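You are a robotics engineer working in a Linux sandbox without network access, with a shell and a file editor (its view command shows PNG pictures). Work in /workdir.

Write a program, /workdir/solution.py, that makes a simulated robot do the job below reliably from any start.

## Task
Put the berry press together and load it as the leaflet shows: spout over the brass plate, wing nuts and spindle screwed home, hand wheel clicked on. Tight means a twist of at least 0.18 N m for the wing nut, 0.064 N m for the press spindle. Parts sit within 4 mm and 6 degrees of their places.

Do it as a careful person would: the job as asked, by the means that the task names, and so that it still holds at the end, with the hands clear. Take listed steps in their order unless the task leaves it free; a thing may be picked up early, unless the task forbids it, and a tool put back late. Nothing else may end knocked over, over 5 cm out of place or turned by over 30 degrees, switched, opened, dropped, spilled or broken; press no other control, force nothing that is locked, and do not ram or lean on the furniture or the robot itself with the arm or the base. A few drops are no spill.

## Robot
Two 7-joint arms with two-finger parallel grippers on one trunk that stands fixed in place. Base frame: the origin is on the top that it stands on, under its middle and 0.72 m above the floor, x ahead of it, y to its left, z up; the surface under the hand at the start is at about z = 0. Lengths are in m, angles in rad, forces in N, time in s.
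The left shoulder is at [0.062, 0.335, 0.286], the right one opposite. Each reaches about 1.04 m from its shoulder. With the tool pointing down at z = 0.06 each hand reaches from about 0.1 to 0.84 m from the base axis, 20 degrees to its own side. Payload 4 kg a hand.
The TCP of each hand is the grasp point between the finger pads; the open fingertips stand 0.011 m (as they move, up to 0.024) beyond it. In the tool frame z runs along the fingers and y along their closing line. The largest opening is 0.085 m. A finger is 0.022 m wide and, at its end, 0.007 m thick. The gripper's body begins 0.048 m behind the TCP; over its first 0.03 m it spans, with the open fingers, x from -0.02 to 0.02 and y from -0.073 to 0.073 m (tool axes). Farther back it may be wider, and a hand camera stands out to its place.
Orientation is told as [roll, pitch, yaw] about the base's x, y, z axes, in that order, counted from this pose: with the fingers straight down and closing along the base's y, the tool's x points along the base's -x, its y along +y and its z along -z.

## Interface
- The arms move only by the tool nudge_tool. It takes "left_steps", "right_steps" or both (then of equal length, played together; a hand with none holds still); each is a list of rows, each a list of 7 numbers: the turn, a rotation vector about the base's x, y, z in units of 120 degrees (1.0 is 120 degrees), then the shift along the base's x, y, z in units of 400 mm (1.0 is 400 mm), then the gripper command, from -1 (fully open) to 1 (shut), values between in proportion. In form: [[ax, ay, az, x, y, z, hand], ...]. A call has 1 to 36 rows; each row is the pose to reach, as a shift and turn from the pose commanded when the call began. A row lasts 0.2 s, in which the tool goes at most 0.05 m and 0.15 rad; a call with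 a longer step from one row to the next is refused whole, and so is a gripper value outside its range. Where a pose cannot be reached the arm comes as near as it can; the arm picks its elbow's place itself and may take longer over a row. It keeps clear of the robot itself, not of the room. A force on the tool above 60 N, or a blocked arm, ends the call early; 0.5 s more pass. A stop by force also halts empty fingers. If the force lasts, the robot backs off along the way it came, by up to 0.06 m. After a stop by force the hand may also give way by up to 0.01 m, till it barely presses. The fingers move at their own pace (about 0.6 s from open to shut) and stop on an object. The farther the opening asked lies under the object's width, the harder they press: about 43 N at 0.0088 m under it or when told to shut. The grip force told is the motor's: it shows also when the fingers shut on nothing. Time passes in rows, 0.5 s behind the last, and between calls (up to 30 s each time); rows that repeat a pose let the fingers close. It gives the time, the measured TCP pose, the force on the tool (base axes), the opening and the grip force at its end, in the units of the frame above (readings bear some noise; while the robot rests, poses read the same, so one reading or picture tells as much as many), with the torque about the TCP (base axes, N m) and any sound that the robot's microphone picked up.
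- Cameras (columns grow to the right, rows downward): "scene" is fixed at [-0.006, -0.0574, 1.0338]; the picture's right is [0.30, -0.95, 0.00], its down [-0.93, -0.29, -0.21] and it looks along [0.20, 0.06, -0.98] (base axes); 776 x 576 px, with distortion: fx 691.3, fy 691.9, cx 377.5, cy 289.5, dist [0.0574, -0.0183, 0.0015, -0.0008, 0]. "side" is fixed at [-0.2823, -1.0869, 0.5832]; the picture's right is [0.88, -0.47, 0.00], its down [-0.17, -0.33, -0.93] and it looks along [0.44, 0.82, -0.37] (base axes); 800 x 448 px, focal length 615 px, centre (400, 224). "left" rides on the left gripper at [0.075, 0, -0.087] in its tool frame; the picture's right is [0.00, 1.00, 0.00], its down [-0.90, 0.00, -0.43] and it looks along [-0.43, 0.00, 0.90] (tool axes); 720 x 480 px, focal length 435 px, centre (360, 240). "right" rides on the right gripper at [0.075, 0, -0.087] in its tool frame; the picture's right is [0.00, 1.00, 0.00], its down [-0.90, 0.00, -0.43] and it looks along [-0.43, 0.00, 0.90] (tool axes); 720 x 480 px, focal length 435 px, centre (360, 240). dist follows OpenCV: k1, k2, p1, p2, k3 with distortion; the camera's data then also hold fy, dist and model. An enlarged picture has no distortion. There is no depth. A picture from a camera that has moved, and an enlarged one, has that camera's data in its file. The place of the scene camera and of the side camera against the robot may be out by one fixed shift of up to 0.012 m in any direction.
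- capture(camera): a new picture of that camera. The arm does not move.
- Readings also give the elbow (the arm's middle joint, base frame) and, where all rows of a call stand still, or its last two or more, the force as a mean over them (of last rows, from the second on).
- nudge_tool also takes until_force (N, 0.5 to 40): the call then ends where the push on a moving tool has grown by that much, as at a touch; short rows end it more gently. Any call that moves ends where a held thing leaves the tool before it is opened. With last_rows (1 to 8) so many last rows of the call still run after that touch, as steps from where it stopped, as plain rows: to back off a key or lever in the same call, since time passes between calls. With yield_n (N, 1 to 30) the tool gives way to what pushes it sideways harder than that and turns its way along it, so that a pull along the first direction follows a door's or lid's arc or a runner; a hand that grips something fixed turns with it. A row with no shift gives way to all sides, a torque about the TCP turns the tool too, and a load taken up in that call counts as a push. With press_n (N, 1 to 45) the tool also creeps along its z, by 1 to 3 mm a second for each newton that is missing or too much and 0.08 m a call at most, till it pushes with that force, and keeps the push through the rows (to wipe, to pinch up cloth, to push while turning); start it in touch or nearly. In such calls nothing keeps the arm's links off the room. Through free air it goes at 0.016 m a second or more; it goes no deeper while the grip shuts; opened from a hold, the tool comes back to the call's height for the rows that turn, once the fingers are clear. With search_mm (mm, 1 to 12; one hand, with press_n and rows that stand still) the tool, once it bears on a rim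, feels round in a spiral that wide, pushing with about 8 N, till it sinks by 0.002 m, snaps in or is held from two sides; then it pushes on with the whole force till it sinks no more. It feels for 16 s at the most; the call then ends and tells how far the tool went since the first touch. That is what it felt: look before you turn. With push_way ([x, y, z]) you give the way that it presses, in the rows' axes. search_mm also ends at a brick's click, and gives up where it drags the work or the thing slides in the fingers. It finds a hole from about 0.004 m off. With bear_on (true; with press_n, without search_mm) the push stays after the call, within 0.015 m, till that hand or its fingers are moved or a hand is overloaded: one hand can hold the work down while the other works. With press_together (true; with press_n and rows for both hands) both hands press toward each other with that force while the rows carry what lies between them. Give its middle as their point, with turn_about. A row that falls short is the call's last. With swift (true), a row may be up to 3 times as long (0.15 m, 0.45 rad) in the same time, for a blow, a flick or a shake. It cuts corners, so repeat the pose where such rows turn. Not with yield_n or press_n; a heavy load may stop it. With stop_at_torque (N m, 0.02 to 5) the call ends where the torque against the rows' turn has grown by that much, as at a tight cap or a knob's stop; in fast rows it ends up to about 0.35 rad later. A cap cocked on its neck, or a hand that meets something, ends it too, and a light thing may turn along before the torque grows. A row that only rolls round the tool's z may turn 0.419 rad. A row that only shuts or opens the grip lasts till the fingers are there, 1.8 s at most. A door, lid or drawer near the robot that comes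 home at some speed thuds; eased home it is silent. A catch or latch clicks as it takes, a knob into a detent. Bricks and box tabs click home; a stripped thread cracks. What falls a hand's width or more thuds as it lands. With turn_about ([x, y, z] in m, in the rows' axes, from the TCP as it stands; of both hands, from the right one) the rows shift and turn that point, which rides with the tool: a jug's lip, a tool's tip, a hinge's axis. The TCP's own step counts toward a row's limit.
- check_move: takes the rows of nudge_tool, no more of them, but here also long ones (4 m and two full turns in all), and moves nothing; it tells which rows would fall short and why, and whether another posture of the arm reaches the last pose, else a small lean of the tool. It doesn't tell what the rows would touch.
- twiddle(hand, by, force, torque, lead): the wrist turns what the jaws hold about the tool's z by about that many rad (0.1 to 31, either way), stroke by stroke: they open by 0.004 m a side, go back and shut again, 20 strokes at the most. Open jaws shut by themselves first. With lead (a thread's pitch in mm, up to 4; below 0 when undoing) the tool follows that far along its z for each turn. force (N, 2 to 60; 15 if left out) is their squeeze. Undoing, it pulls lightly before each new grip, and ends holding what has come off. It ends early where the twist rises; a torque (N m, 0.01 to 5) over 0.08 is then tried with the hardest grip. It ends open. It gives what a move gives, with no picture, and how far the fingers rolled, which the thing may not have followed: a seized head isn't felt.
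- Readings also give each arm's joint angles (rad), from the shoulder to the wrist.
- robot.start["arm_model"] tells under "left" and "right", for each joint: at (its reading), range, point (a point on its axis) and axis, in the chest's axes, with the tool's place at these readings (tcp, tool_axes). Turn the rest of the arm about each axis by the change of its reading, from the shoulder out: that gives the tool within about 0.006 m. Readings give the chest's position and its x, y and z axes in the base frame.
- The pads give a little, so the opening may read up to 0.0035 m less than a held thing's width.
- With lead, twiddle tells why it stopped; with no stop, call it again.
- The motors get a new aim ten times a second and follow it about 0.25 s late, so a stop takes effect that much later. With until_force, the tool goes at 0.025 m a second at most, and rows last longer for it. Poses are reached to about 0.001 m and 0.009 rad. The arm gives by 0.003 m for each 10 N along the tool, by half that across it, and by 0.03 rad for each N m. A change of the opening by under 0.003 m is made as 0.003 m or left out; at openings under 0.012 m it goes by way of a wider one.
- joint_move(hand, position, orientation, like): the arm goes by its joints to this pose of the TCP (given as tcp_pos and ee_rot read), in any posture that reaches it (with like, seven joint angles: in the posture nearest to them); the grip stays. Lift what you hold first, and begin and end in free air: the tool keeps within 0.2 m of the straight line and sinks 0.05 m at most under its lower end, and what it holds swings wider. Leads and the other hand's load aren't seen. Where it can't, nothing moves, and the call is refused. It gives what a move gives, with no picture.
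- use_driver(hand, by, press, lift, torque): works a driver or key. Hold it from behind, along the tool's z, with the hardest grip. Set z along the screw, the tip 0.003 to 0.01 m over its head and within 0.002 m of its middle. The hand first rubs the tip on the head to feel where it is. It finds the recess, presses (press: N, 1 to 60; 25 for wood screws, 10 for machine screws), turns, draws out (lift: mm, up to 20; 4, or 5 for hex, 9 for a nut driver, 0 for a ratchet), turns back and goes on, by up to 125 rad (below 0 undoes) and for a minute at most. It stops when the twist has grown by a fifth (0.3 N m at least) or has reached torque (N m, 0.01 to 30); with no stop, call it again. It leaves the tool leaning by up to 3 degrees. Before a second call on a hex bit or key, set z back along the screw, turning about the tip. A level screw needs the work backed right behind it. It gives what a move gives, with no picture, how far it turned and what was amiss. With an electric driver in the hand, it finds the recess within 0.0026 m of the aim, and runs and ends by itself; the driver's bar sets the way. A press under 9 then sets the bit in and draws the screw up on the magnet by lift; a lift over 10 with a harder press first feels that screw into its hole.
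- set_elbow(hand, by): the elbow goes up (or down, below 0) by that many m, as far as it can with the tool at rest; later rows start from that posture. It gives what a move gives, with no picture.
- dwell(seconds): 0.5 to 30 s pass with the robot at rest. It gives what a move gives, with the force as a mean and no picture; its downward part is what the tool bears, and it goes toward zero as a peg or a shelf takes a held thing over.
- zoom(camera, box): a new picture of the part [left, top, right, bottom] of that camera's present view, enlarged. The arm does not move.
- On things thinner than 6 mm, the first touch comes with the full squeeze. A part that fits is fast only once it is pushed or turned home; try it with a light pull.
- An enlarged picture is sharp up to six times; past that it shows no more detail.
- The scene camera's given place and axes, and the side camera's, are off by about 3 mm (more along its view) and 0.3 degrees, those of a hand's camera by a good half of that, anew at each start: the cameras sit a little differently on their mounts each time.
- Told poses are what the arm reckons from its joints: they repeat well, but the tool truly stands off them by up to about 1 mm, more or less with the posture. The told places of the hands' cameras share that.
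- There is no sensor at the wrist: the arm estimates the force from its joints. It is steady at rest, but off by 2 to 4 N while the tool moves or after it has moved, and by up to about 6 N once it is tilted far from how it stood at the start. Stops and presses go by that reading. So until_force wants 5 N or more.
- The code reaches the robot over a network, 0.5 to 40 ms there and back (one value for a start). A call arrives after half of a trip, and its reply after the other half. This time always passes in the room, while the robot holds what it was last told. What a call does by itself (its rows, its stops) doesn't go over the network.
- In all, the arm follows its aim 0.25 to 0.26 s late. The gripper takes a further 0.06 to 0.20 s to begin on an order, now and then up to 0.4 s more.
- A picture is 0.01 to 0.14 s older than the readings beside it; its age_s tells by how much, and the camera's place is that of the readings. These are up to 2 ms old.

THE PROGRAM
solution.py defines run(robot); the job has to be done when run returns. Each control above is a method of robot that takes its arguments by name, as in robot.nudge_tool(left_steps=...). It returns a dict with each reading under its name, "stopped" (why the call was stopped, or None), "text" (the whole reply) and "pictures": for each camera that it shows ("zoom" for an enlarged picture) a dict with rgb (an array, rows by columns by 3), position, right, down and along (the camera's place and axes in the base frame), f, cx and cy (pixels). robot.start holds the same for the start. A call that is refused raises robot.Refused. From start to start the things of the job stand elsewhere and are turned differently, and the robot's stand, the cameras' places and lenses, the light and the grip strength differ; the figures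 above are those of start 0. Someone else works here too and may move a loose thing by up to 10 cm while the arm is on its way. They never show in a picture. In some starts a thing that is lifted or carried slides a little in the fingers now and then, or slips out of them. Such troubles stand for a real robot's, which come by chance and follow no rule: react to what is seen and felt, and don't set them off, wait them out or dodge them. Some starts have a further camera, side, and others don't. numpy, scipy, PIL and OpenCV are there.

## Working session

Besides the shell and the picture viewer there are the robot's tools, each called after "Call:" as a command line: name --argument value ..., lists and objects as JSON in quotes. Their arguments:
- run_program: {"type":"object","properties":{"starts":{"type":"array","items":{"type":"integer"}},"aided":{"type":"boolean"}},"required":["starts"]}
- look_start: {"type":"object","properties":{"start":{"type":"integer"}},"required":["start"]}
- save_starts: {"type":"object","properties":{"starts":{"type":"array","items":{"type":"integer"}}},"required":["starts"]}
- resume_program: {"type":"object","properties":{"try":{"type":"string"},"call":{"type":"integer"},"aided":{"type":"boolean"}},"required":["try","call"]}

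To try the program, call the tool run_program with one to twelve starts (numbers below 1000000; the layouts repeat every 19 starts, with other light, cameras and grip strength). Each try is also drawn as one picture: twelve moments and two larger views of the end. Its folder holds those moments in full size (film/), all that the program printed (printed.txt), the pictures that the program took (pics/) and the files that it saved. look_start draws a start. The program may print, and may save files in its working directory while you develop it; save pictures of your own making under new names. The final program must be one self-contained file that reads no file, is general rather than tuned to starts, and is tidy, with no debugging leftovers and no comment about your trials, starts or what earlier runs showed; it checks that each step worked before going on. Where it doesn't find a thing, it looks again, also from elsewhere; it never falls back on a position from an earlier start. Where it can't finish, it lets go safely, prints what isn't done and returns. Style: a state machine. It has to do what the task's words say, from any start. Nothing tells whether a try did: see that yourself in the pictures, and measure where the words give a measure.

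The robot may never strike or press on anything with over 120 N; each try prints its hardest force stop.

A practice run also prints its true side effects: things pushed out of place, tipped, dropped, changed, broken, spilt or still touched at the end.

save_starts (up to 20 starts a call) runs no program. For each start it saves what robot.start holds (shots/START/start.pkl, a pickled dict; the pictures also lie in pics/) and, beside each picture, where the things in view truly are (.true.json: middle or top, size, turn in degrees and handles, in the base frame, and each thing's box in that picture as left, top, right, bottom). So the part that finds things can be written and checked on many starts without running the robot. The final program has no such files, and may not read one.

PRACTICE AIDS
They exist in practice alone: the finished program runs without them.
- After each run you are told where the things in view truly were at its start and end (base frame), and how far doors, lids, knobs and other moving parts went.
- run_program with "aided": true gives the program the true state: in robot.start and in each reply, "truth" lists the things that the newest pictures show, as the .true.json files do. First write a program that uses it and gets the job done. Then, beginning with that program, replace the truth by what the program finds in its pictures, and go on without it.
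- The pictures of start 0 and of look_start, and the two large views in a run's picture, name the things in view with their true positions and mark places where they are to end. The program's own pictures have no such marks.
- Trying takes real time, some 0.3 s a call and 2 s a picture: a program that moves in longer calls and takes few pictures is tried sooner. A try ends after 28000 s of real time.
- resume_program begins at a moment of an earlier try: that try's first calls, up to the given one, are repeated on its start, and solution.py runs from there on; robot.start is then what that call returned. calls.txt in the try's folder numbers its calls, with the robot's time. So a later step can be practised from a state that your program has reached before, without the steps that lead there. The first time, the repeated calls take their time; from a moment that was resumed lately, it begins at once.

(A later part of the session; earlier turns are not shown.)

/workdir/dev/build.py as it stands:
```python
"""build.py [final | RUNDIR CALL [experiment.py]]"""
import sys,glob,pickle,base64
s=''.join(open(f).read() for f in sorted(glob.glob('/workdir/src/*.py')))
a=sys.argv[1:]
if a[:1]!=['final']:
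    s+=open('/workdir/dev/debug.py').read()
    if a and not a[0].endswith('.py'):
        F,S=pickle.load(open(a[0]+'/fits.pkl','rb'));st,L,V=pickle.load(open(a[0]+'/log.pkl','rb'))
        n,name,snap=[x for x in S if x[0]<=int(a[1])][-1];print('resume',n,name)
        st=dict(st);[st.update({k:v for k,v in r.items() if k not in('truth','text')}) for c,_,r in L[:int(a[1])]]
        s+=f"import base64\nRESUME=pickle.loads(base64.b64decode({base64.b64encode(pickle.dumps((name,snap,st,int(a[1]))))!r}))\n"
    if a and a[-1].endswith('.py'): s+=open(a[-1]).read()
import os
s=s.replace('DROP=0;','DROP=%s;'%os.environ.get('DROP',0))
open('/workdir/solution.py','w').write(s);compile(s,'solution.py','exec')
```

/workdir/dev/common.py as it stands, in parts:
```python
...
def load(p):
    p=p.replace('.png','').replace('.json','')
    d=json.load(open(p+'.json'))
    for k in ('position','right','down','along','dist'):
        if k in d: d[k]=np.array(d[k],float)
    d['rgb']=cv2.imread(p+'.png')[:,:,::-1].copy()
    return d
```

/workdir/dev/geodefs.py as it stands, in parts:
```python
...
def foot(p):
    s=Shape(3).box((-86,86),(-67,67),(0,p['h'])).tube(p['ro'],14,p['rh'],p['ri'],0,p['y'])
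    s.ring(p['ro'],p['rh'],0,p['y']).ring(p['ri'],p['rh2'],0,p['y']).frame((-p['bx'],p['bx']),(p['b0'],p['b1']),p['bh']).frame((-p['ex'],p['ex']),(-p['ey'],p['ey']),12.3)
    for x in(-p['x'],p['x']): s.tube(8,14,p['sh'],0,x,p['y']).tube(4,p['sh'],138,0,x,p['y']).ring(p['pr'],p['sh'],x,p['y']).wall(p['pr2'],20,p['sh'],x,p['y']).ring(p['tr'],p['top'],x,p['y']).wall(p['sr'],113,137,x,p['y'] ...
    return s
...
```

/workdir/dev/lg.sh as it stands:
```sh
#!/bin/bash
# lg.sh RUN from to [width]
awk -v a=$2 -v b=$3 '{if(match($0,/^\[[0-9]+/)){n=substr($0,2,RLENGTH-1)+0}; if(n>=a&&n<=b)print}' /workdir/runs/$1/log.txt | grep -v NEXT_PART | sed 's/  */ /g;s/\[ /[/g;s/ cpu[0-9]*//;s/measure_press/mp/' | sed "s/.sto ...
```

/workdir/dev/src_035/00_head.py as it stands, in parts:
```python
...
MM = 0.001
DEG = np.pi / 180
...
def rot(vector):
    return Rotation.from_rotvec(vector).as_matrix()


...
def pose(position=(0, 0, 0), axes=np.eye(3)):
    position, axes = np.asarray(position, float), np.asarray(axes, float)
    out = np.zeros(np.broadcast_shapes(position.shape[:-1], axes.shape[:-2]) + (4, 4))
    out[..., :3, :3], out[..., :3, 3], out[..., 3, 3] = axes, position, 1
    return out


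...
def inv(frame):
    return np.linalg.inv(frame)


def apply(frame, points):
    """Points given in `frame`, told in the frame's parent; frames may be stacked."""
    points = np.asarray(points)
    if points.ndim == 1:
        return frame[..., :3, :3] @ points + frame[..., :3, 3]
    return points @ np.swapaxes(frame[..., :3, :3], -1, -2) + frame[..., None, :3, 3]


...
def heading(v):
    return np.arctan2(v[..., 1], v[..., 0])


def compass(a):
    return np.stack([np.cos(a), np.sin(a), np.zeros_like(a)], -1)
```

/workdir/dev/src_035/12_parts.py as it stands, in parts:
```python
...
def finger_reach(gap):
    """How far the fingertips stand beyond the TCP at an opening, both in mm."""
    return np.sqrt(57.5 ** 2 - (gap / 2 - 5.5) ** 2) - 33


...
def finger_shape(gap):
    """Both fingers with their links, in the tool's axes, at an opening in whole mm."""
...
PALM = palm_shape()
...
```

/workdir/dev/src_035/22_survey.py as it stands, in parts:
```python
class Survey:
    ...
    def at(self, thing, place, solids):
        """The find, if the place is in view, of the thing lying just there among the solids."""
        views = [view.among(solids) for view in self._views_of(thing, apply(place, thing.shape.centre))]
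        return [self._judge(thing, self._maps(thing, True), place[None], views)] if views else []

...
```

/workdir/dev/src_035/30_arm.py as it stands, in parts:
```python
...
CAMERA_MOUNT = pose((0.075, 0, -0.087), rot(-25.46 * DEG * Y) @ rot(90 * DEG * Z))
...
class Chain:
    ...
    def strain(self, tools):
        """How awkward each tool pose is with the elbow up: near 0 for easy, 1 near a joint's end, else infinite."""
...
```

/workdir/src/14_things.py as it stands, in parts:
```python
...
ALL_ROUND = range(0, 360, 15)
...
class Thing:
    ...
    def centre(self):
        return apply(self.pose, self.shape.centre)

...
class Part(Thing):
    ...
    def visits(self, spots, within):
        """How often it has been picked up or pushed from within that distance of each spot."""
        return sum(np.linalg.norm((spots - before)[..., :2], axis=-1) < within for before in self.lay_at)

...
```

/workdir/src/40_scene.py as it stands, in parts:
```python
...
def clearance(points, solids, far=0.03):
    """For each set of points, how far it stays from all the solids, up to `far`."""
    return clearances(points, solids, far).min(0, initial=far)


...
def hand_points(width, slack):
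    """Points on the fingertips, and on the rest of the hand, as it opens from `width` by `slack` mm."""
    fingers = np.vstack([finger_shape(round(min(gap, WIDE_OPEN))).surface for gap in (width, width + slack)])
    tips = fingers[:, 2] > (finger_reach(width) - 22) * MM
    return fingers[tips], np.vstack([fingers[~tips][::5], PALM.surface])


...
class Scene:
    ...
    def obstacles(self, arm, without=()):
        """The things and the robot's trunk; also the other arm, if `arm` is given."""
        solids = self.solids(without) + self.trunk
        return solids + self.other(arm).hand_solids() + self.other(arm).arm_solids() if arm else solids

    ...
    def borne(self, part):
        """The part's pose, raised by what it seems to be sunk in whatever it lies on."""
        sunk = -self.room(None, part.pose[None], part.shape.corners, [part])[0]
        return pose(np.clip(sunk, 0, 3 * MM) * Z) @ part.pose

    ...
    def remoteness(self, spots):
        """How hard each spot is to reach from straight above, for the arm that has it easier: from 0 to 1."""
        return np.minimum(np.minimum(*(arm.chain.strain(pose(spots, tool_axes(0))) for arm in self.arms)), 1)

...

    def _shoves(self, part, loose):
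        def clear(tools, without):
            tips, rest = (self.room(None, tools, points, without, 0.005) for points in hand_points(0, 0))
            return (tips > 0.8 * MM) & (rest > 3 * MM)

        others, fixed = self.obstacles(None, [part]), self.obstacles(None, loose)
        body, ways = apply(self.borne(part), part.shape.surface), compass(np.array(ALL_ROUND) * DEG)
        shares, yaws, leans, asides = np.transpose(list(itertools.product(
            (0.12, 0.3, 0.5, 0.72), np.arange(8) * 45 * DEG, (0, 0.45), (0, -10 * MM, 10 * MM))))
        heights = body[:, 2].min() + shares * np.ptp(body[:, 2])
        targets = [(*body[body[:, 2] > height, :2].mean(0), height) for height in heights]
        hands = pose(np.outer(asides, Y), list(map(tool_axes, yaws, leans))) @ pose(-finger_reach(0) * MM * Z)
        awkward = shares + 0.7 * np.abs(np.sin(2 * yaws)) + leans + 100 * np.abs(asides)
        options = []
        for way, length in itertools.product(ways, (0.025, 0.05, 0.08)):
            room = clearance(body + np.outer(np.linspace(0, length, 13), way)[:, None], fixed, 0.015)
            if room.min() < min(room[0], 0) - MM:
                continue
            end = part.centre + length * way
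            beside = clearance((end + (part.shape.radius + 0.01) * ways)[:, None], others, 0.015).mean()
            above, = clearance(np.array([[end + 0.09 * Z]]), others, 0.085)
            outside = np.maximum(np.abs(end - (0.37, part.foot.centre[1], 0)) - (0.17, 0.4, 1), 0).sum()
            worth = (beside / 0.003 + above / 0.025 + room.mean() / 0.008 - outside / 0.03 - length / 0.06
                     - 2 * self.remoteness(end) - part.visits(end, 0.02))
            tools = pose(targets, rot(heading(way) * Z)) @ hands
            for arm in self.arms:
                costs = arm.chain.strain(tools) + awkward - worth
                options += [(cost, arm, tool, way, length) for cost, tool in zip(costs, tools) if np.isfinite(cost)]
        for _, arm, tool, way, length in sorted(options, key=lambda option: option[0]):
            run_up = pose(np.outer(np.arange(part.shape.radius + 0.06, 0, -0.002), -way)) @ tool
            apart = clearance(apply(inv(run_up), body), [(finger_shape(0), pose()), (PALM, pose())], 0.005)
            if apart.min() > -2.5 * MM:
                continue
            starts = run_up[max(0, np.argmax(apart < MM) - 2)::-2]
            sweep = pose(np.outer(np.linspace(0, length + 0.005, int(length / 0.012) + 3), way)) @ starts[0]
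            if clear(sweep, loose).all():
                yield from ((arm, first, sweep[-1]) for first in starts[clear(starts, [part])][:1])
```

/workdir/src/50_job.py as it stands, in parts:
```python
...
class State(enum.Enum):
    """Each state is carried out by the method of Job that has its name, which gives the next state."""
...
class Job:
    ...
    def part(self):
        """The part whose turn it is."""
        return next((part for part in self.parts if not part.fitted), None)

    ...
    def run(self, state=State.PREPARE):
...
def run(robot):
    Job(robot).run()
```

```bash
cd /workdir/dev && export OMP_NUM_THREADS=1 OPENBLAS_NUM_THREADS=1; python - <<'E'
s=open('/workdir/src/40_scene.py').read();i=s.index('    def _shoves(')
tail=s[len(s.rstrip('\n')):]
s=s[:i]+'''    def _shoves(self, part, loose):
        def clear(at, without):
            tips, rest = (self.room(None, at[None], points, without, 0.005)[0] for points in hand_points(0, 0))
            return tips > 0.8 * MM and rest > 3 * MM

        @functools.lru_cache(None)
        def track(w, h):
            """For a way and a hand: where it can set down, and its poses from the part on while it stays clear."""
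            run_up = pose(np.outer(np.arange(part.shape.radius + 0.06, 0, -0.002), -ways[w])) @ tools[w][h]
            apart = clearance(apply(inv(run_up), body), [(finger_shape(0), pose()), (PALM, pose())], 0.005)
            if apart.min() > -2.5 * MM:
                return None, []
            starts = run_up[max(0, np.argmax(apart < MM) - 2)::-2]
            sweep = pose(np.outer(np.arange(10) * step, ways[w])) @ starts[0]
            sweep = list(itertools.takewhile(lambda at: clear(at, loose), sweep))
            return next((at for at in starts if sweep and clear(at, [part])), None), sweep

        others, fixed, step = self.obstacles(None, [part]), self.obstacles(None, loose), 0.0095
        body, ways = apply(self.borne(part), part.shape.surface), compass(np.array(ALL_ROUND) * DEG)
        shares, yaws, leans, asides = np.transpose(list(itertools.product(
            (0.12, 0.3, 0.5, 0.72), np.arange(8) * 45 * DEG, (0, 0.45), (0, -10 * MM, 10 * MM))))
        heights = body[:, 2].min() + shares * np.ptp(body[:, 2])
        targets = [(*body[body[:, 2] > height, :2].mean(0), height) for height in heights]
        hands = pose(np.outer(asides, Y), list(map(tool_axes, yaws, leans))) @ pose(-finger_reach(0) * MM * Z)
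        tools = [pose(targets, rot(heading(way) * Z)) @ hands for way in ways]
        awkward = shares + 0.7 * np.abs(np.sin(2 * yaws)) + leans + 100 * np.abs(asides)
        options = []
        for (w, way), steps in itertools.product(enumerate(ways), (3, 6, 9)):
            length = (steps - 0.5) * step
            room = clearance(body + np.outer(np.linspace(0, length, 13), way)[:, None], fixed, 0.015)
            if room.min() < min(room[0], 0) - MM:
                continue
            end = part.centre + length * way
            beside = clearance((end + (part.shape.radius + 0.01) * ways)[:, None], others, 0.015).mean()
            above, = clearance(np.array([[end + 0.09 * Z]]), others, 0.085)
            outside = np.maximum(np.abs(end - (0.37, part.foot.centre[1], 0)) - (0.17, 0.4, 1), 0).sum()
            worth = (beside / 0.003 + above / 0.025 + room.mean() / 0.008 - outside / 0.03 - length / 0.06
                     - 2 * self.remoteness(end) - part.visits(end, 0.02))
            for arm in self.arms:
                costs = arm.chain.strain(tools[w]) + awkward - worth
                options += [(cost, arm, w, h, steps) for h, cost in enumerate(costs) if np.isfinite(cost)]
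        for _, arm, w, h, steps in sorted(options, key=lambda option: option[0]):
            first, poses = track(w, h)
            if first is not None and len(poses) > steps:
                yield arm, first, poses[steps]'''+tail
open('/workdir/src/40_scene.py','w').write(s)
E
(timeout 560 python t48.py 0 2 > w1.txt 2>&1 & timeout 560 python t48.py 1 2 > w2.txt 2>&1; wait); sort -n w1.txt w2.txt
```

```text
0 wing nut [338.  42.  17.] -15:85 30:29 45:28 45:28 60:28 60:28 12s
1 wing nut [306.  23.   9.] 180:85 OK 5s
2 wing nut [299.  21.   7.] 180:85 OK 4s
3 wing nut [327.  17.   9.] 180:86 OK 5s
4 wing nut [315.  17.   8.] 180:57 OK 3s
5 wing nut [404. -61.   8.] 45:57 OK 4s
6 wing nut [245.   3.   8.] 150:57 OK 4s
7 wing nut [246. -28.   7.] -15:57 0:57 OK 8s
8 wing nut [ 364. -124.    8.] -150:57 OK 5s
9 wing nut [ 257. -136.    8.] -165:85 OK 4s
10 press yoke [171. 151.   9.] 30:29 OK 3s
11 press yoke [224.   3.   9.] 105:57 OK 8s
12 wing nut [324. -79.   7.] 0:86 OK 6s
13 wing nut [ 369. -133.    8.] 45:57 15:85 OK 15s
14 hand wheel [140.   0.   9.] -60:29 180:28 OK 59s
15 press spindle [314. -66.  12.] 165:85 OK 34s
16 wing nut [401. -78.   7.] 30:85 OK 8s
17 press spindle [119. -25.  12.] 60:28 noshove 76s
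18 wing nut [299. -38.   8.] 120:85 OK 11s
19 press yoke [149.  66.   9.] -135:28 noshove 76s
20 wing nut [118. -72.   8.] -60:85 OK 6s
21 press yoke [209.  -8.   9.] 90:28 90:57 -135:28 OK 19s
22 press yoke [439.  93.   9.] -90:28 30:29 OK 6s
23 wing nut [375.  46.   7.] 15:85 OK 6s
24 wing nut [328. 119.   8.] -15:85 OK 6s
25 wing nut [266. -83.   7.] 180:57 OK 9s
26 wing nut [ 455. -118.    7.] -30:29 OK 6s
27 wing nut [411.  51.   8.] 30:85 OK 6s
28 wing nut [349. -85.   7.] 0:86 OK 6s
29 press yoke [98. -3.  9.] 60:85 60:28 45:28 -150:29 OK 92s
30 wing nut [398. -19.   8.] -60:57 OK 13s
31 wing nut [453. -88.   7.] -60:57 OK 6s
32 wing nut [421.  85.   7.] 15:57 OK 7s
33 press spindle [289.  41.  12.] 180:85 OK 31s
34 press yoke [208. -25.   9.] 180:28 180:29 180:28 noshove 147s
35 wing nut [442.  65.   8.] -120:57 OK 4s
36 wing nut [ 392. -158.    8.] 0:86 60:28 OK 7s
37 press yoke [208. -32.   9.] 90:28 90:28 90:28 -120:28 OK 20s
38 wing nut [155.  48.   8.] -90:85 OK 5s
39 press yoke [ 315. -148.    9.] 180:86 165:28 180:29 OK 8s
40 press yoke [ 85. -76.   9.] -105:85 OK 3s
41 wing nut [379. -40.   8.] -45:85 OK 10s
42 wing nut [444. -68.   8.] -75:86 30:28 OK 13s
43 press yoke [155.  49.   9.] -150:29 OK 32s
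44 wing nut [229. -17.   7.] -105:57 -105:29 OK 7s
```

```bash
cd /workdir && cat > dev/x102.py <<'E'
def EXPERIMENT(job):
    job.part.pose=None;job.part.handled=True;job.setbacks[job.part]=1;job.lost=True
    for a in job.scene.arms: a.mount,a.calibrated,a.asked_gap=CAMERA_MOUNT,False,min(85,a.gap)
    job.run(State.RECOVER)
E
n=$(cd dev; python -c "
import pickle;from core import *
S=pickle.load(open('../runs/028_start64/fits.pkl','rb'))[1];print([s[0] for s in S if s[1]=='pick' and sum(s[2]['fitted'])==8][0])"); python dev/build.py runs/028_start64 $n dev/x102.py
```

```text
resume 481 pick
```

Call:
resume_program --try "035_start102" --call 911

```text
start 102: the program ran to its end; ended at 2226 s after 441 calls; force stops 0; side effects: none; picture: runs/038_start102/film.png
truly, at the start (base frame, m): press foot middle [0.344, 0.129, 0.07], turned -111.0 degrees; juice pan middle [0.352, 0.378, 0.022], turned 56.0 degrees; strainer plate middle [0.197, 0.32, 0.014], turned -177.0 degrees; slatted cage middle [0.171, 0.468, 0.036], turned 35.0 degrees; berry pouch middle [0.2, -0.04, 0.024], turned 54.0 degrees; press plate middle [0.221, -0.263, 0.022], turned -165.0 degrees; thrust block middle [0.203, -0.179, 0.016], turned -169.0 degrees; press yoke middle [0.342, -0.145, 0.019], turned -90.0 degrees; wing nut middle [0.291, -0.003, 0.007], turned -157.0 degrees; wing nut middle [0.39, -0.014, 0.01], turned 161.0 degrees; press spindle middle [0.588, -0.154, 0.012], turned -18.0 degrees; hand wheel middle [0.364, 0.514, 0.019], turned 151.0 degrees; left berry press parts board middle [0.349, 0.408, 0.005], turned -83.0 degrees; right berry press parts board middle [0.357, -0.145, 0.019], turned -90.0 degrees; berry press leaflet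 middle [0.616, 0.162, 0.133], turned -90.0 degrees
truly, at the end (base frame, m): press foot middle [0.344, 0.129, 0.07], turned -111.0 degrees; juice pan middle [0.339, 0.131, 0.026], turned -111.0 degrees; strainer plate middle [0.35, 0.127, 0.025], turned -127.0 degrees; slatted cage middle [0.35, 0.127, 0.052], turned -115.0 degrees; berry pouch middle [0.352, 0.128, 0.05], turned 47.0 degrees; press plate middle [0.351, 0.126, 0.08], turned -142.0 degrees; thrust block middle [0.351, 0.126, 0.089], turned 143.0 degrees; press yoke middle [0.35, 0.126, 0.121], turned -111.0 degrees; wing nut middle [0.326, 0.062, 0.133], turned -26.0 degrees; wing nut middle [0.375, 0.191, 0.133], turned -117.0 degrees; press spindle middle [0.35, 0.126, 0.137], turned 163.0 degrees; hand wheel middle [0.35, 0.126, 0.169], turned 80.0 degrees; left berry press parts board middle [0.349, 0.408, 0.005], turned -83.0 degrees
   NOT found wing nut
558 shove Setback: the wing nut had to be pushed into the open.
614 shove Setback: the wing nut had to be pushed into the open.
   NOT found wing nut
The press is together and loaded.
fitted 11/11 real 1296 cpu 149
```

Call:
resume_program --try "035_start102" --call 565

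```text
start 102: the program ran to its end; ended at 1697 s after 520 calls; force stops 1, the hardest at 91 N; side effects: none; picture: runs/039_start102/film.png
truly, at the start (base frame, m): press foot middle [0.344, 0.129, 0.07], turned -111.0 degrees; juice pan middle [0.352, 0.378, 0.022], turned 56.0 degrees; strainer plate middle [0.197, 0.32, 0.014], turned -177.0 degrees; slatted cage middle [0.171, 0.468, 0.036], turned 35.0 degrees; berry pouch middle [0.2, -0.04, 0.024], turned 54.0 degrees; press plate middle [0.221, -0.263, 0.022], turned -165.0 degrees; thrust block middle [0.203, -0.179, 0.016], turned -169.0 degrees; press yoke middle [0.342, -0.145, 0.019], turned -90.0 degrees; wing nut middle [0.291, -0.003, 0.007], turned -157.0 degrees; wing nut middle [0.39, -0.014, 0.01], turned 161.0 degrees; press spindle middle [0.588, -0.154, 0.012], turned -18.0 degrees; hand wheel middle [0.364, 0.514, 0.019], turned 151.0 degrees; left berry press parts board middle [0.349, 0.408, 0.005], turned -83.0 degrees; right berry press parts board middle [0.357, -0.145, 0.019], turned -90.0 degrees; berry press leaflet middle [0.616, 0.162, 0.133], turned -90.0 degrees
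truly, at the end (base frame, m): press foot middle [0.344, 0.129, 0.07], turned -111.0 degrees; juice pan middle [0.339, 0.131, 0.026], turned -111.0 degrees; strainer plate middle [0.35, 0.127, 0.025], turned -127.0 degrees; slatted cage middle [0.35, 0.127, 0.052], turned -115.0 degrees; berry pouch middle [0.352, 0.128, 0.05], turned 47.0 degrees; press plate middle [0.351, 0.126, 0.08], turned -142.0 degrees; thrust block middle [0.351, 0.126, 0.089], turned 143.0 degrees; press yoke middle [0.35, 0.126, 0.121], turned -111.0 degrees; wing nut middle [0.326, 0.062, 0.133], turned 162.0 degrees; wing nut middle [0.375, 0.191, 0.133], turned -117.0 degrees; press spindle middle [0.35, 0.126, 0.137], turned 154.0 degrees; hand wheel middle [0.35, 0.126, 0.169], turned 87.0 degrees; left berry press parts board middle [0.349, 0.408, 0.005], turned -83.0 degrees
548 shove Setback: the wing nut had to be pushed into the open.
604 shove Setback: the wing nut had to be pushed into the open.
658 shove Setback: the left arm did not arrive (stopped in row 19 (left hand): the force on the tool passed its limit at 91 N (the readings are from after the stop); the commanded pose is now the measured one).
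675 shove Setback: the wing nut had to be pushed into the open.
738 hand_over Setback: the wing nut cannot be passed on and has to be put down.
The press is together and loaded.
fitted 11/11 real 1208 cpu 208
```

```bash
cd /workdir && python dev/build.py final && cp solution.py dev/final_040.py && awk 'length>120' solution.py
```

```text
(no output)
```

```bash
cd /workdir; ./lg.sh 039_start102 600 680; ls runs/039_start102
```

```text
calls.txt
film
film.png
fits.pkl
log.pkl
log.txt
pics
printed.txt
solution.pybash: ./lg.sh: No such file or directory
```

```bash
cd /workdir; cat src/30_arm.py
```

```text
# ----------------------------------------------------------------------------
# The arms
# ----------------------------------------------------------------------------

DOWN = np.diag([-1.0, 1.0, -1.0])
CAMERA_MOUNT = pose((0.075, 0, -0.087), rot(-25.46 * DEG * Y) @ rot(90 * DEG * Z))
CAMERA_F, CAMERA_WIDTH, CAMERA_HEIGHT = 435, 720, 480
WIDE_OPEN = 85               # mm
SLACK, LET_GO = 12, 6        # mm by which the fingers open wider than a part, to take it and to let it go
HOVER = 0.01                 # m by which a part waits above its base for the last look
FIRST_STROKE = 270 * DEG     # how far a thread is started before the first new grip


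class Setback(Exception):
    """A step did not work; the state machine decides how to go on."""


class Lost(Setback):
    """A thing is not where it was thought to be."""


def tool_axes(yaw, lean=0.0, lean_to=None):
    """Fingers down with the camera on the side `yaw`, then the wrist leant toward `lean_to`."""
    lean_to = yaw if lean_to is None else lean_to
    return rot(lean * compass(lean_to + np.pi / 2)) @ rot((yaw + np.pi) * Z) @ DOWN


def roll_between(start, goal):
    """The turn about the z axis that is left between two poses once that axis has swung from one to the other."""
    return rotvec((rot(swing(start[:3, 2], goal[:3, 2])) @ start[:3, :3]).T @ goal[:3, :3])[2]


def between(start, goal, shares, extra_roll=0.0):
    """Poses on the way from start to goal: a straight line, a swing of the fingers and a roll about them."""
    shares = np.asarray(shares, float)[:, None]
    tilt, roll = swing(start[:3, 2], goal[:3, 2]), roll_between(start, goal) + extra_roll
    axes = rot(shares * tilt) @ start[:3, :3] @ rot(shares * roll * Z)
    return pose(start[:3, 3] + shares * (goal[:3, 3] - start[:3, 3]), axes)


def stepped(poses, shift=0.04, swivel=0.13):
    """The way through the poses, without the first, cut into steps no longer than given."""
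    steps = []
    for a, b in zip(poses[:-1], poses[1:]):
        length = max(np.linalg.norm(b[:3, 3] - a[:3, 3]) / shift, np.linalg.norm(rotvec(inv(a) @ b)) / swivel)
        if length > 1e-6 or not steps:
            steps.extend(between(a, b, np.linspace(0, 1, int(length) + 2)[1:]))
    return np.array(steps).reshape(-1, 4, 4)


def stroke(by, step=0.3):
    """Turns about the fingers, up to the angle `by`; above zero they screw a thread in."""
    return turn(np.outer(np.linspace(0, by, int(abs(by) / step) + 2)[1:], Z))


def flipped(joints):
    """Whether the wrist is bent the other way than usual, from where it is hard to unwind."""
    return joints[5] < 0 or abs(joints[4]) > 2.4


class Chain:
    """The joints of one arm, to foresee its postures."""

    def __init__(self, model, chest):
        self.at, self.limits = np.array(model["at"]), np.array(model["range"])
        self.points, self.axes = apply(chest, model["point"]), unit(model["axis"]) @ chest[:3, :3].T
        self.tool = chest @ pose(model["tcp"], rot(rotvec(np.array(model["tool_axes"]).T)))
        self.spins = np.cross(np.eye(3), self.axes[:, None])
        self.shoulder = self.points[1]
        corners = np.vstack([self.points[[1, 3, 5]], self.tool[:3, 3]])
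        self.upper, self.fore, self.hand = np.linalg.norm(np.diff(corners, axis=0), axis=1)

    def forward(self, joints):
        change = (joints - self.at)[:, None, None]
        turns = np.eye(3) + np.sin(change) * self.spins + (1 - np.cos(change)) * self.spins @ self.spins
        links = pose(self.points - (turns @ self.points[..., None])[..., 0], turns)
        links = np.array(list(itertools.accumulate(links, np.matmul)))
        points = (links[:, :3, :3] @ self.points[..., None])[..., 0] + links[:, :3, 3]
        return links[-1] @ self.tool, points, (links[:, :3, :3] @ self.axes[..., None])[..., 0]

    def follow(self, joints, tools):
        """The last joint angles, and elbow and wrist along the way, as the tool runs through the poses.

        None where a joint would come to its end.
        """
        bends = []
        room = np.minimum(0.04, np.minimum(joints - self.limits[:, 0], self.limits[:, 1] - joints) - 0.02)
        for goal in tools:
            for _ in range(8):
                tool, points, axes = self.forward(joints)
                error = np.r_[goal[:3, 3] - tool[:3, 3], np.cross(tool[:3, :3].T, goal[:3, :3].T).sum(0) / 2]
                if np.abs(error).max() < 0.004:
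                    break
                jacobian = np.vstack([np.cross(axes, tool[:3, 3] - points).T, axes.T])
                joints = joints + jacobian.T @ np.linalg.solve(jacobian @ jacobian.T + 2e-4 * np.eye(6), error)
            else:
                return None
            if np.any(joints < self.limits[:, 0] + room) or np.any(joints > self.limits[:, 1] - room):
                return None
            bends.append(points[[3, 5]])
        return joints, np.array(bends)

    def strain(self, tools):
        """How awkward each tool pose is with the elbow up: near 0 for easy, 1 near a joint's end, else infinite."""
        reach = tools[..., :3, 3] - self.hand * tools[..., :3, 2] - self.shoulder
        span, out = np.linalg.norm(reach, axis=-1), unit(reach)
        bend = np.arccos(np.clip((span ** 2 - self.upper ** 2 - self.fore ** 2) / (2 * self.upper * self.fore), -1, 1))
        rise = np.arctan2(self.fore * np.sin(bend), self.upper + self.fore * np.cos(bend))[..., None]
        hinge = unit(np.cross(Z, out))
        forearm = unit(reach - self.upper * (np.cos(rise) * out + np.sin(rise) * np.cross(out, hinge)))
        fingers = tools[..., :3, 2]
        middle = unit(forearm + fingers)
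        hinge = hinge - 2 * middle * np.sum(middle * hinge, -1, keepdims=True)
        roll, wrist = angle(hinge, -tools[..., :3, 1]), angle(forearm, fingers)
        room = np.minimum.reduce([2.5 - bend, 0.4 * (bend - 0.4), 2.0 - wrist, 0.4 * (2.9 - roll), out[..., 0] + 0.2])
        return np.where(room > 0, np.exp(-np.maximum(room, 0) / 0.12) + 0.06 * roll, np.inf)


class Link:
    """The line to the robot, with the newest readings and the sounds that were picked up."""

    def __init__(self, robot):
        self.robot, self.readings, self.heard = robot, robot.start, ""

    def call(self, control, **arguments):
        try:
            reply = getattr(self.robot, control)(**arguments)
        except self.robot.Refused as refusal:
            raise Setback(f"{control} was refused: {refusal}") from refusal
        if "left_tcp_pos" in reply:
            self.readings = reply
        self.heard += str(reply.get("heard") or "")
        return reply


class Arm:
    """One arm with its hand and camera."""

    DETOURS = (((0, 0), 0), ((0.01, 0.01), 1), ((0.05, 0), 0), ((0, 0.05), 0), ((0.06, 0.06), 0.7), ((0.15, 0.15), 0))

    def __init__(self, link, name, scene):
        start = link.robot.start
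        self.link, self.name, self.scene = link, name, scene
        self.side = 1 if name == "left" else -1
        self.chain = Chain(start["arm_model"][name], pose(start["chest position"], np.array(start["chest axes"]).T))
        self.rest = pose((0.43, 0.47 * self.side, 0.38), tool_axes(0.35 * self.side))
        self.mount, self.calibrated = CAMERA_MOUNT, False
        self.aim = self.tool      # the pose that the arm is told to hold
        self.astray = False       # whether its last move ended elsewhere than planned
        self.asked_gap = WIDE_OPEN
        self.held = None          # the part in the fingers
        self.in_hand = None       # its pose in the tool's axes
        self.hold = None          # the grip by which it was taken
        self.depth_error = None   # by how much the one camera misjudges its distance

    # Readings

    def reading(self, what):
        return np.array(self.link.readings[f"{self.name}_{what}"], float)

    @property
    def tool(self):
        return pose(self.reading("tcp_pos"), Rotation.from_euler("xyz", self.reading("ee_rot")).as_matrix() @ DOWN)

    @property
    def gap(self):
        return float(self.reading("finger_gap")) / MM

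    def hand_solids(self):
        solids = [(finger_shape(round(self.gap)), self.tool), (PALM, self.tool)]
        return solids + [(self.held.shape, self.tool @ self.in_hand)] if self.held else solids

    def arm_solids(self):
        shoulder, elbow, wrist = self.chain.forward(self.reading("joint angles"))[1][[1, 3, 5]]
        return [(UPPER_ARM, pose(shoulder, rot(swing(Z, elbow - shoulder)))),
                (FOREARM, pose(elbow, rot(swing(Z, wrist - elbow))))]

    # Plain moves

    def _rows(self, tools):
        start, turns = self.aim, [np.zeros(3)]
        for vector in rotvec(tools[:, :3, :3] @ start[:3, :3].T):
            turns.append(min(vector, vector - 2 * np.pi * unit(vector), key=lambda v: np.linalg.norm(v - turns[-1])))
        turns = np.array(turns[1:]) / (120 * DEG)
        grip = np.full(len(tools), np.clip(1 - 2 * self.asked_gap / WIDE_OPEN, -1, 1))
        return {f"{self.name}_steps": np.column_stack([turns, (tools[:, :3, 3] - start[:3, 3]) / 0.4, grip]).tolist()}

    def run(self, tools, **options):
        """Play the poses as rows. Gives why the arm was stopped, or None."""
        for chunk in np.array_split(np.asarray(tools), (len(tools) + 33) // 34):
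            while len(chunk):
                if self.astray:
                    chunk = np.concatenate([stepped([self.aim, chunk[0]]), chunk[1:]])
                far = np.flatnonzero(np.linalg.norm(rotvec(inv(self.aim) @ chunk), axis=1) > 2.9)
                now, chunk = np.split(chunk, [far[0] if len(far) else len(chunk)])
                stopped = self.link.call("nudge_tool", **self._rows(now), **options)["stopped"]
                end = now[-1] @ pose(apply(inv(now[-1]), self.tool[:3, 3]) * Z * ("press_n" in options))
                self.astray = bool(stopped) or np.abs(self.tool - end)[:3, 3].max() > 4 * MM
                self.aim = self.tool if self.astray else end
                if stopped:
                    return stopped
        return None

    def line(self, *goals, speed=0.1, **options):
        """Go straight through the goals, at `speed` m/s."""
        return self.run(stepped([self.aim, *goals], speed * 0.2, min(0.13, 0.03 + speed)), **options)

    def settle(self, goal):
        """Go to a pose close by in free air, and make up for what a load has drawn the arm off its aim."""
        for _ in range(3):
            self.line(goal, speed=0.04)
            if np.linalg.norm((self.tool - goal)[:3, 3]) < 1.2 * MM:
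                return
            self.aim, self.astray = self.tool, True

    def grip(self, gap):
        self.asked_gap = gap
        self.run([self.aim])

    def release(self, gap):
        """Open the fingers; what they held is taken to be where it was let go."""
        if self.held:
            self.held.pose = self.tool @ self.in_hand
        self.held = self.in_hand = None
        self.grip(gap)

    # Planned moves

    def body_points(self, gap=None):
        """Points on the hand, and on what it holds, in the tool's axes."""
        gap = max(self.gap, self.asked_gap) if gap is None else min(gap, WIDE_OPEN)
        points = [finger_shape(round(gap)).surface, PALM.surface]
        if self.held:
            points.append(apply(self.in_hand, self.held.shape.surface))
        return np.vstack(points)

    def _margin(self, tools, bends):
        """How well hand and forearm keep clear on a way: by 0.02, 0.01 or 0 m.

        Near a tight end less is needed, but only what makes that end tight may be grazed.
        """
        rooms = self.scene.rooms(self, tools, self.body_points()[::3])
        forearm = bends[:, :1] + np.linspace(0.3, 1, 8)[:, None] * (bends[:, 1:] - bends[:, :1])
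        arm_room = clearance(forearm, self.scene.obstacles(self), 0.06)
        gone = np.r_[0, np.cumsum(np.linalg.norm(np.diff(tools[:, :2, 3], axis=0), axis=1))]
        for margin in (0.02, 0.01):
            needs = np.minimum(rooms[:, :1] + 5 * margin * gone, rooms[:, -1:] + 5 * margin * (gone[-1] - gone)) - 0.004
            if (np.all(rooms >= np.clip(needs.min(0), np.minimum(needs, margin / 2), margin))
                    and arm_room.min() > min(arm_room[0], arm_room[-1], 0.045 + margin) - 0.005):
                return margin
        return 0

    def reaches(self, tools):
        """Whether the robot finds every pose of this way in reach."""
        some = np.unique(np.linspace(0, len(tools) - 1, 36).round().astype(int))
        return "fall short" not in self.link.call("check_move", **self._rows(tools[some]))["text"]

    def _ways(self, goal, forward, righted):
        """Yield ways up, across and down to the goal, at several heights and rolling either way round.

        At the top they lie `forward` of their two ends, with the fingers `righted` by that share.
        """
        start = self.aim
        heights = [0] + [z for z in (0.14, 0.2, 0.26, 0.34, 0.42) if z > min(start[2, 3], goal[2, 3]) + 0.02]
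        for height in heights:
            a, b = (pose(end[:3, 3] + (x, 0, max(0, height - end[2, 3])),
                         rot(righted * swing(end[:3, 2], -Z)) @ end[:3, :3]) for x, end in zip(forward, (start, goal)))
            roll = roll_between(a, b)
            for extra in (0, -np.copysign(2 * np.pi, roll)):
                count = int(max(abs(roll + extra) / 0.3, np.linalg.norm((b - a)[:3, 3]) / 0.15)) + 2
                yield stepped([start, *between(a, b, np.linspace(0, 1, count), extra), goal])

    def route(self, goal, then=()):
        """A clear way to the goal that does not flip the wrist and lets the arm go on through `then`, or None."""
        joints, onward, tight = self.reading("joint angles"), stepped([goal, *then]), []
        for forward, righted in self.DETOURS:
            ways = []
            for way in self._ways(goal, forward, righted):
                posture = self.chain.follow(joints, way)
                if posture and flipped(posture[0]) <= flipped(joints) and self.chain.follow(posture[0], onward):
                    ways.append((len(way) + 15 * np.abs(posture[0][[4, 6]]).sum(), way, posture[1]))
            for _, way, bends in sorted(ways, key=lambda entry: entry[0]):
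                margin = self._margin(np.concatenate([[self.aim], stepped([self.aim, *way], 0.02)]), bends)
                if margin == 0.02 and self.reaches(np.concatenate([way, onward])):
                    return way
                tight += [way] * (margin == 0.01)
        return next((way for way in tight[:3] if self.reaches(np.concatenate([way, onward]))), None)

    def travel(self, way):
        stopped = self.run(np.concatenate([way, way[-1:]]))
        if stopped or np.linalg.norm(self.tool[:3, 3] - way[-1][:3, 3]) > 0.008:
            raise Setback(f"the {self.name} arm did not arrive ({stopped})")
        self.aim = between(self.aim, self.tool, [0.25])[0]

    def go(self, goal, then=()):
        """Travel to the goal if there is a way; tells whether there was."""
        way = self.route(goal, then)
        if way is not None:
            self.travel(way)
        return way is not None

    def rise(self, height):
        """Straight up, as far toward `height` as the arm gets."""
        way = stepped([self.aim, pose(Z * max(0, height - self.aim[2, 3])) @ self.aim], 0.03)
        while len(way) and not self.chain.follow(self.reading("joint angles"), way):
            way = way[:-1]
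        if len(way):
            self.run(way)

    @property
    def parked(self):
        return np.abs(self.tool - self.rest).max() < 0.02

    def withdraw(self):
        """Let go of whatever the fingers press on, and draw them straight back."""
        if self.reading("gripper_force") > 5 and self.gap > 1:
            self.release(min(WIDE_OPEN, self.gap + SLACK))
        self.line(self.aim @ pose(-0.04 * Z))

    def park(self):
        """Go to the resting pose, out of the other arm's way, with the elbow up and the wrist unwound."""
        if not self.parked and not self.go(self.rest):
            self.rise(self.rest[2, 3] + 0.04)
            self.go(self.rest)
        easy = np.array([-0.35, 0.1, 0, 1.55, 0, 1.5, 0])
        if not self.parked or np.abs(self.reading("joint angles") - easy).max() > 0.7:
            with contextlib.suppress(Setback):
                self.link.call("joint_move", hand=self.name, position=self.rest[:3, 3].tolist(), like=easy.tolist(),
                               orientation=Rotation.from_matrix(self.rest[:3, :3] @ DOWN).as_euler("xyz").tolist())
            self.aim = self.tool
        if not self.parked:
            raise Setback(f"the {self.name} arm finds no way to its resting pose")

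    # The camera

    def look(self, at=None, radius=None):
        """A view from the hand's camera, enlarged about the point `at` if one is given."""
        camera = self.tool @ self.mount
        if at is None:
            data = self.link.call("capture", camera=self.name)["pictures"][self.name]
        else:
            x, y, depth = apply(inv(camera), at)
            depth = max(depth, 0.03)
            half = np.clip(CAMERA_F * radius / depth, 40, CAMERA_HEIGHT / 2) * np.array([1.5, 1])
            size = np.array([CAMERA_WIDTH, CAMERA_HEIGHT])
            middle = np.clip(size / 2 + CAMERA_F * np.array([x, y]) / depth, half, size - half)
            box = np.r_[middle - half, middle + half].round().astype(int).tolist()
            data = self.link.call("zoom", camera=self.name, box=box)["pictures"]["zoom"]
        return View(Picture(data), camera, self.hand_solids()[:1] + self.scene.other(self).hand_solids()[:2])

    def calibrate(self):
        """Find how the camera sits on the hand from where it sees the finger pads."""
        views = [self.look(apply(self.tool, (0, side * 0.046, -0.008)), 0.022) for side in (-1, 1)]
        views = [View(view.picture, CAMERA_MOUNT) for view in views]
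        pads = pad_shape(self.gap)
        starts = pose(list(itertools.product((-3 * MM, 0, 3 * MM), repeat=3)))
        found, scores = fit(pads, starts, views, (3, 2, 1.5, 1, 1, 0.5, 0.5, 0.3), 200, SHIFT_ONLY)
        found, scores = fit(pads, found[:1], views, (0.5, 0.5, 0.3, 0.3) + (0.15,) * 8)
        good = scores[0] > 0.6 and np.linalg.norm(rotvec(found[0])) < 1.5 * DEG
        if good:
            self.mount = inv(found[0]) @ CAMERA_MOUNT
        return good

    def inspect(self, at, *frames, variant=0):
        """Look at a point from two places side by side. For each (point, radius) in `frames`, gives both views."""
        far = max(0.2, 3 * min(radius for _, radius in frames))
        back = pose(-CAMERA_MOUNT[:3, 3] - far * rot(-15 * DEG * Y) @ Z)
        tools = pose(at, [tool_axes(yaw * DEG, lean * DEG) for lean in (0, 15, 30) for yaw in ALL_ROUND]) @ back
        pairs = np.stack([tools @ pose(side * 0.33 * far * Y) for side in (-1, 1)], 1)
        costs = (self.chain.strain(pairs).sum(1) + angle(tools[:, :3, 2], -Z)
                 + 0.1 * np.linalg.norm(rotvec(inv(self.tool) @ tools), axis=1)
                 + bool(variant) * np.random.default_rng(variant).uniform(0, 2, len(tools)))
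        for pair in pairs[np.argsort(costs)[:min(30, np.isfinite(costs).sum())]]:
            first, second = sorted(pair, key=lambda tool: np.linalg.norm(tool[:3, 3] - self.tool[:3, 3]))
            if (self.scene.room(self, between(first, second, np.linspace(0, 1, 5)), self.body_points()).min() > 0.015
                    and self.go(first, [second])):
                views = [self.look(*frame) for frame in frames]
                self.travel(stepped([first, second]))
                return [[view, self.look(*frame)] for view, frame in zip(views, frames)]
        raise Setback(f"the {self.name} hand finds no place to look from")

    # Holding

    def take(self, part, grip):
        """From just before the part: look once more, close in and grasp."""
        view = self.look(part.centre, part.shape.radius + 0.01).behind(self.scene.solids([part]))
        camera = view.camera
        seen, share = refine(part, (inv(camera) @ part.pose)[None], [view.within(camera)], 2, SIDEWAYS)
        if share < 0.25:
            raise Lost(f"the {part.name} is no longer where it was seen")
        if np.linalg.norm((camera @ seen - part.pose)[:3, 3]) > 2.5 * MM:
            raise Setback(f"the {part.name} has shifted")
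        part.pose = (camera @ seen + part.pose) / 2
        goal = part.pose @ grip.tool
        self.line(goal @ pose(apply(inv(goal), self.aim[:3, 3]) * Z), goal, speed=0.02, until_force=8)
        if np.linalg.norm((self.aim - goal)[:3, 3]) > 2 * MM:
            raise Setback(f"the fingers met something on the way to the {part.name}")
        self.grip(max(0, grip.width - part.squeeze))
        if not self.feels(grip):
            self.grip(min(WIDE_OPEN, max(grip.width, self.gap) + SLACK))
            raise Setback(f"the fingers did not close on the {part.name}")
        self.held, self.hold, self.in_hand, self.depth_error = part, grip, inv(grip.tool), np.zeros(3)
        part.handled = True
        seen, centre = self._see_held(), apply(inv(self.tool), part.centre)
        sight = unit(centre - self.mount[:3, 3])
        self.depth_error = sight * np.clip((apply(seen, part.shape.centre) - centre) @ sight / 2, -MM, MM)

    def set_down(self):
        """Lower the held part till it bears on something, and let go."""
        height = apply(self.aim, self.body_points())[:, 2].min()
        self.line(pose(-(height + 0.005) * Z) @ self.aim, speed=0.015, until_force=6)
        self.release(min(WIDE_OPEN, self.gap + SLACK))

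    def feels(self, grip=None):
        """Whether the fingers have stopped on something, and on something as wide as the grip if one is given."""
        return self.gap > self.asked_gap + 0.6 and (grip is None or abs(self.gap - grip.width + 1) < 4.5)

    def _see_held(self):
        """The pose of the held part in the tool's axes, as the hand's camera sees it.

        One picture does not tell the distance of a part that is seen from its side, nor the tilt of a rounded one.
        """
        part = self.held
        centre = apply(self.in_hand, part.shape.centre)
        sight = turn(swing(Z, (centre - self.mount[:3, 3]) * (X + Z)))
        views = [self.look(apply(self.tool, centre), part.shape.radius + 0.008).within(self.tool @ sight)]
        pads = pose((finger_reach(self.gap) - 7) * MM * Z)
        starts = inv(sight) @ pads @ turn(np.outer((0, -6, 6, -14, 14), DEG * Y)) @ inv(pads)
        starts = starts @ pose(self.depth_error) @ self.in_hand
        shifts = (1, 1, self.hold.final and not part.shape.rounded)
        seen, _ = refine(part, starts[:1], views, 3, (0, 0, 0, *shifts))
        if not part.shape.rounded:
            slender = bool(part.period or part.thread)
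            tipped, _ = refine(part, np.array([*starts, seen]), views, 3, (slender, 1, slender, *shifts))
            options = np.array([seen, tipped, tipped @ turn(-rotvec(inv(seen) @ tipped) * Z)])
            seen = max(options, key=lambda at: refine(part, at[None], views, 1, (0, 0, 0, *shifts))[1]
                       - 0.4 * np.linalg.norm(rotvec(inv(options[0]) @ at)))
        return sight @ seen

    def check_hold(self):
        """Feel and see how the part sits in the fingers; gives how far it has slid, in m."""
        part, before = self.held, self.in_hand
        if not self.feels(self.hold):
            raise Setback(f"the {part.name} no longer sits in the fingers")
        self.in_hand = pose(-self.depth_error) @ self._see_held()
        return np.linalg.norm(apply(self.in_hand - before, part.shape.corners), axis=1).max()
```

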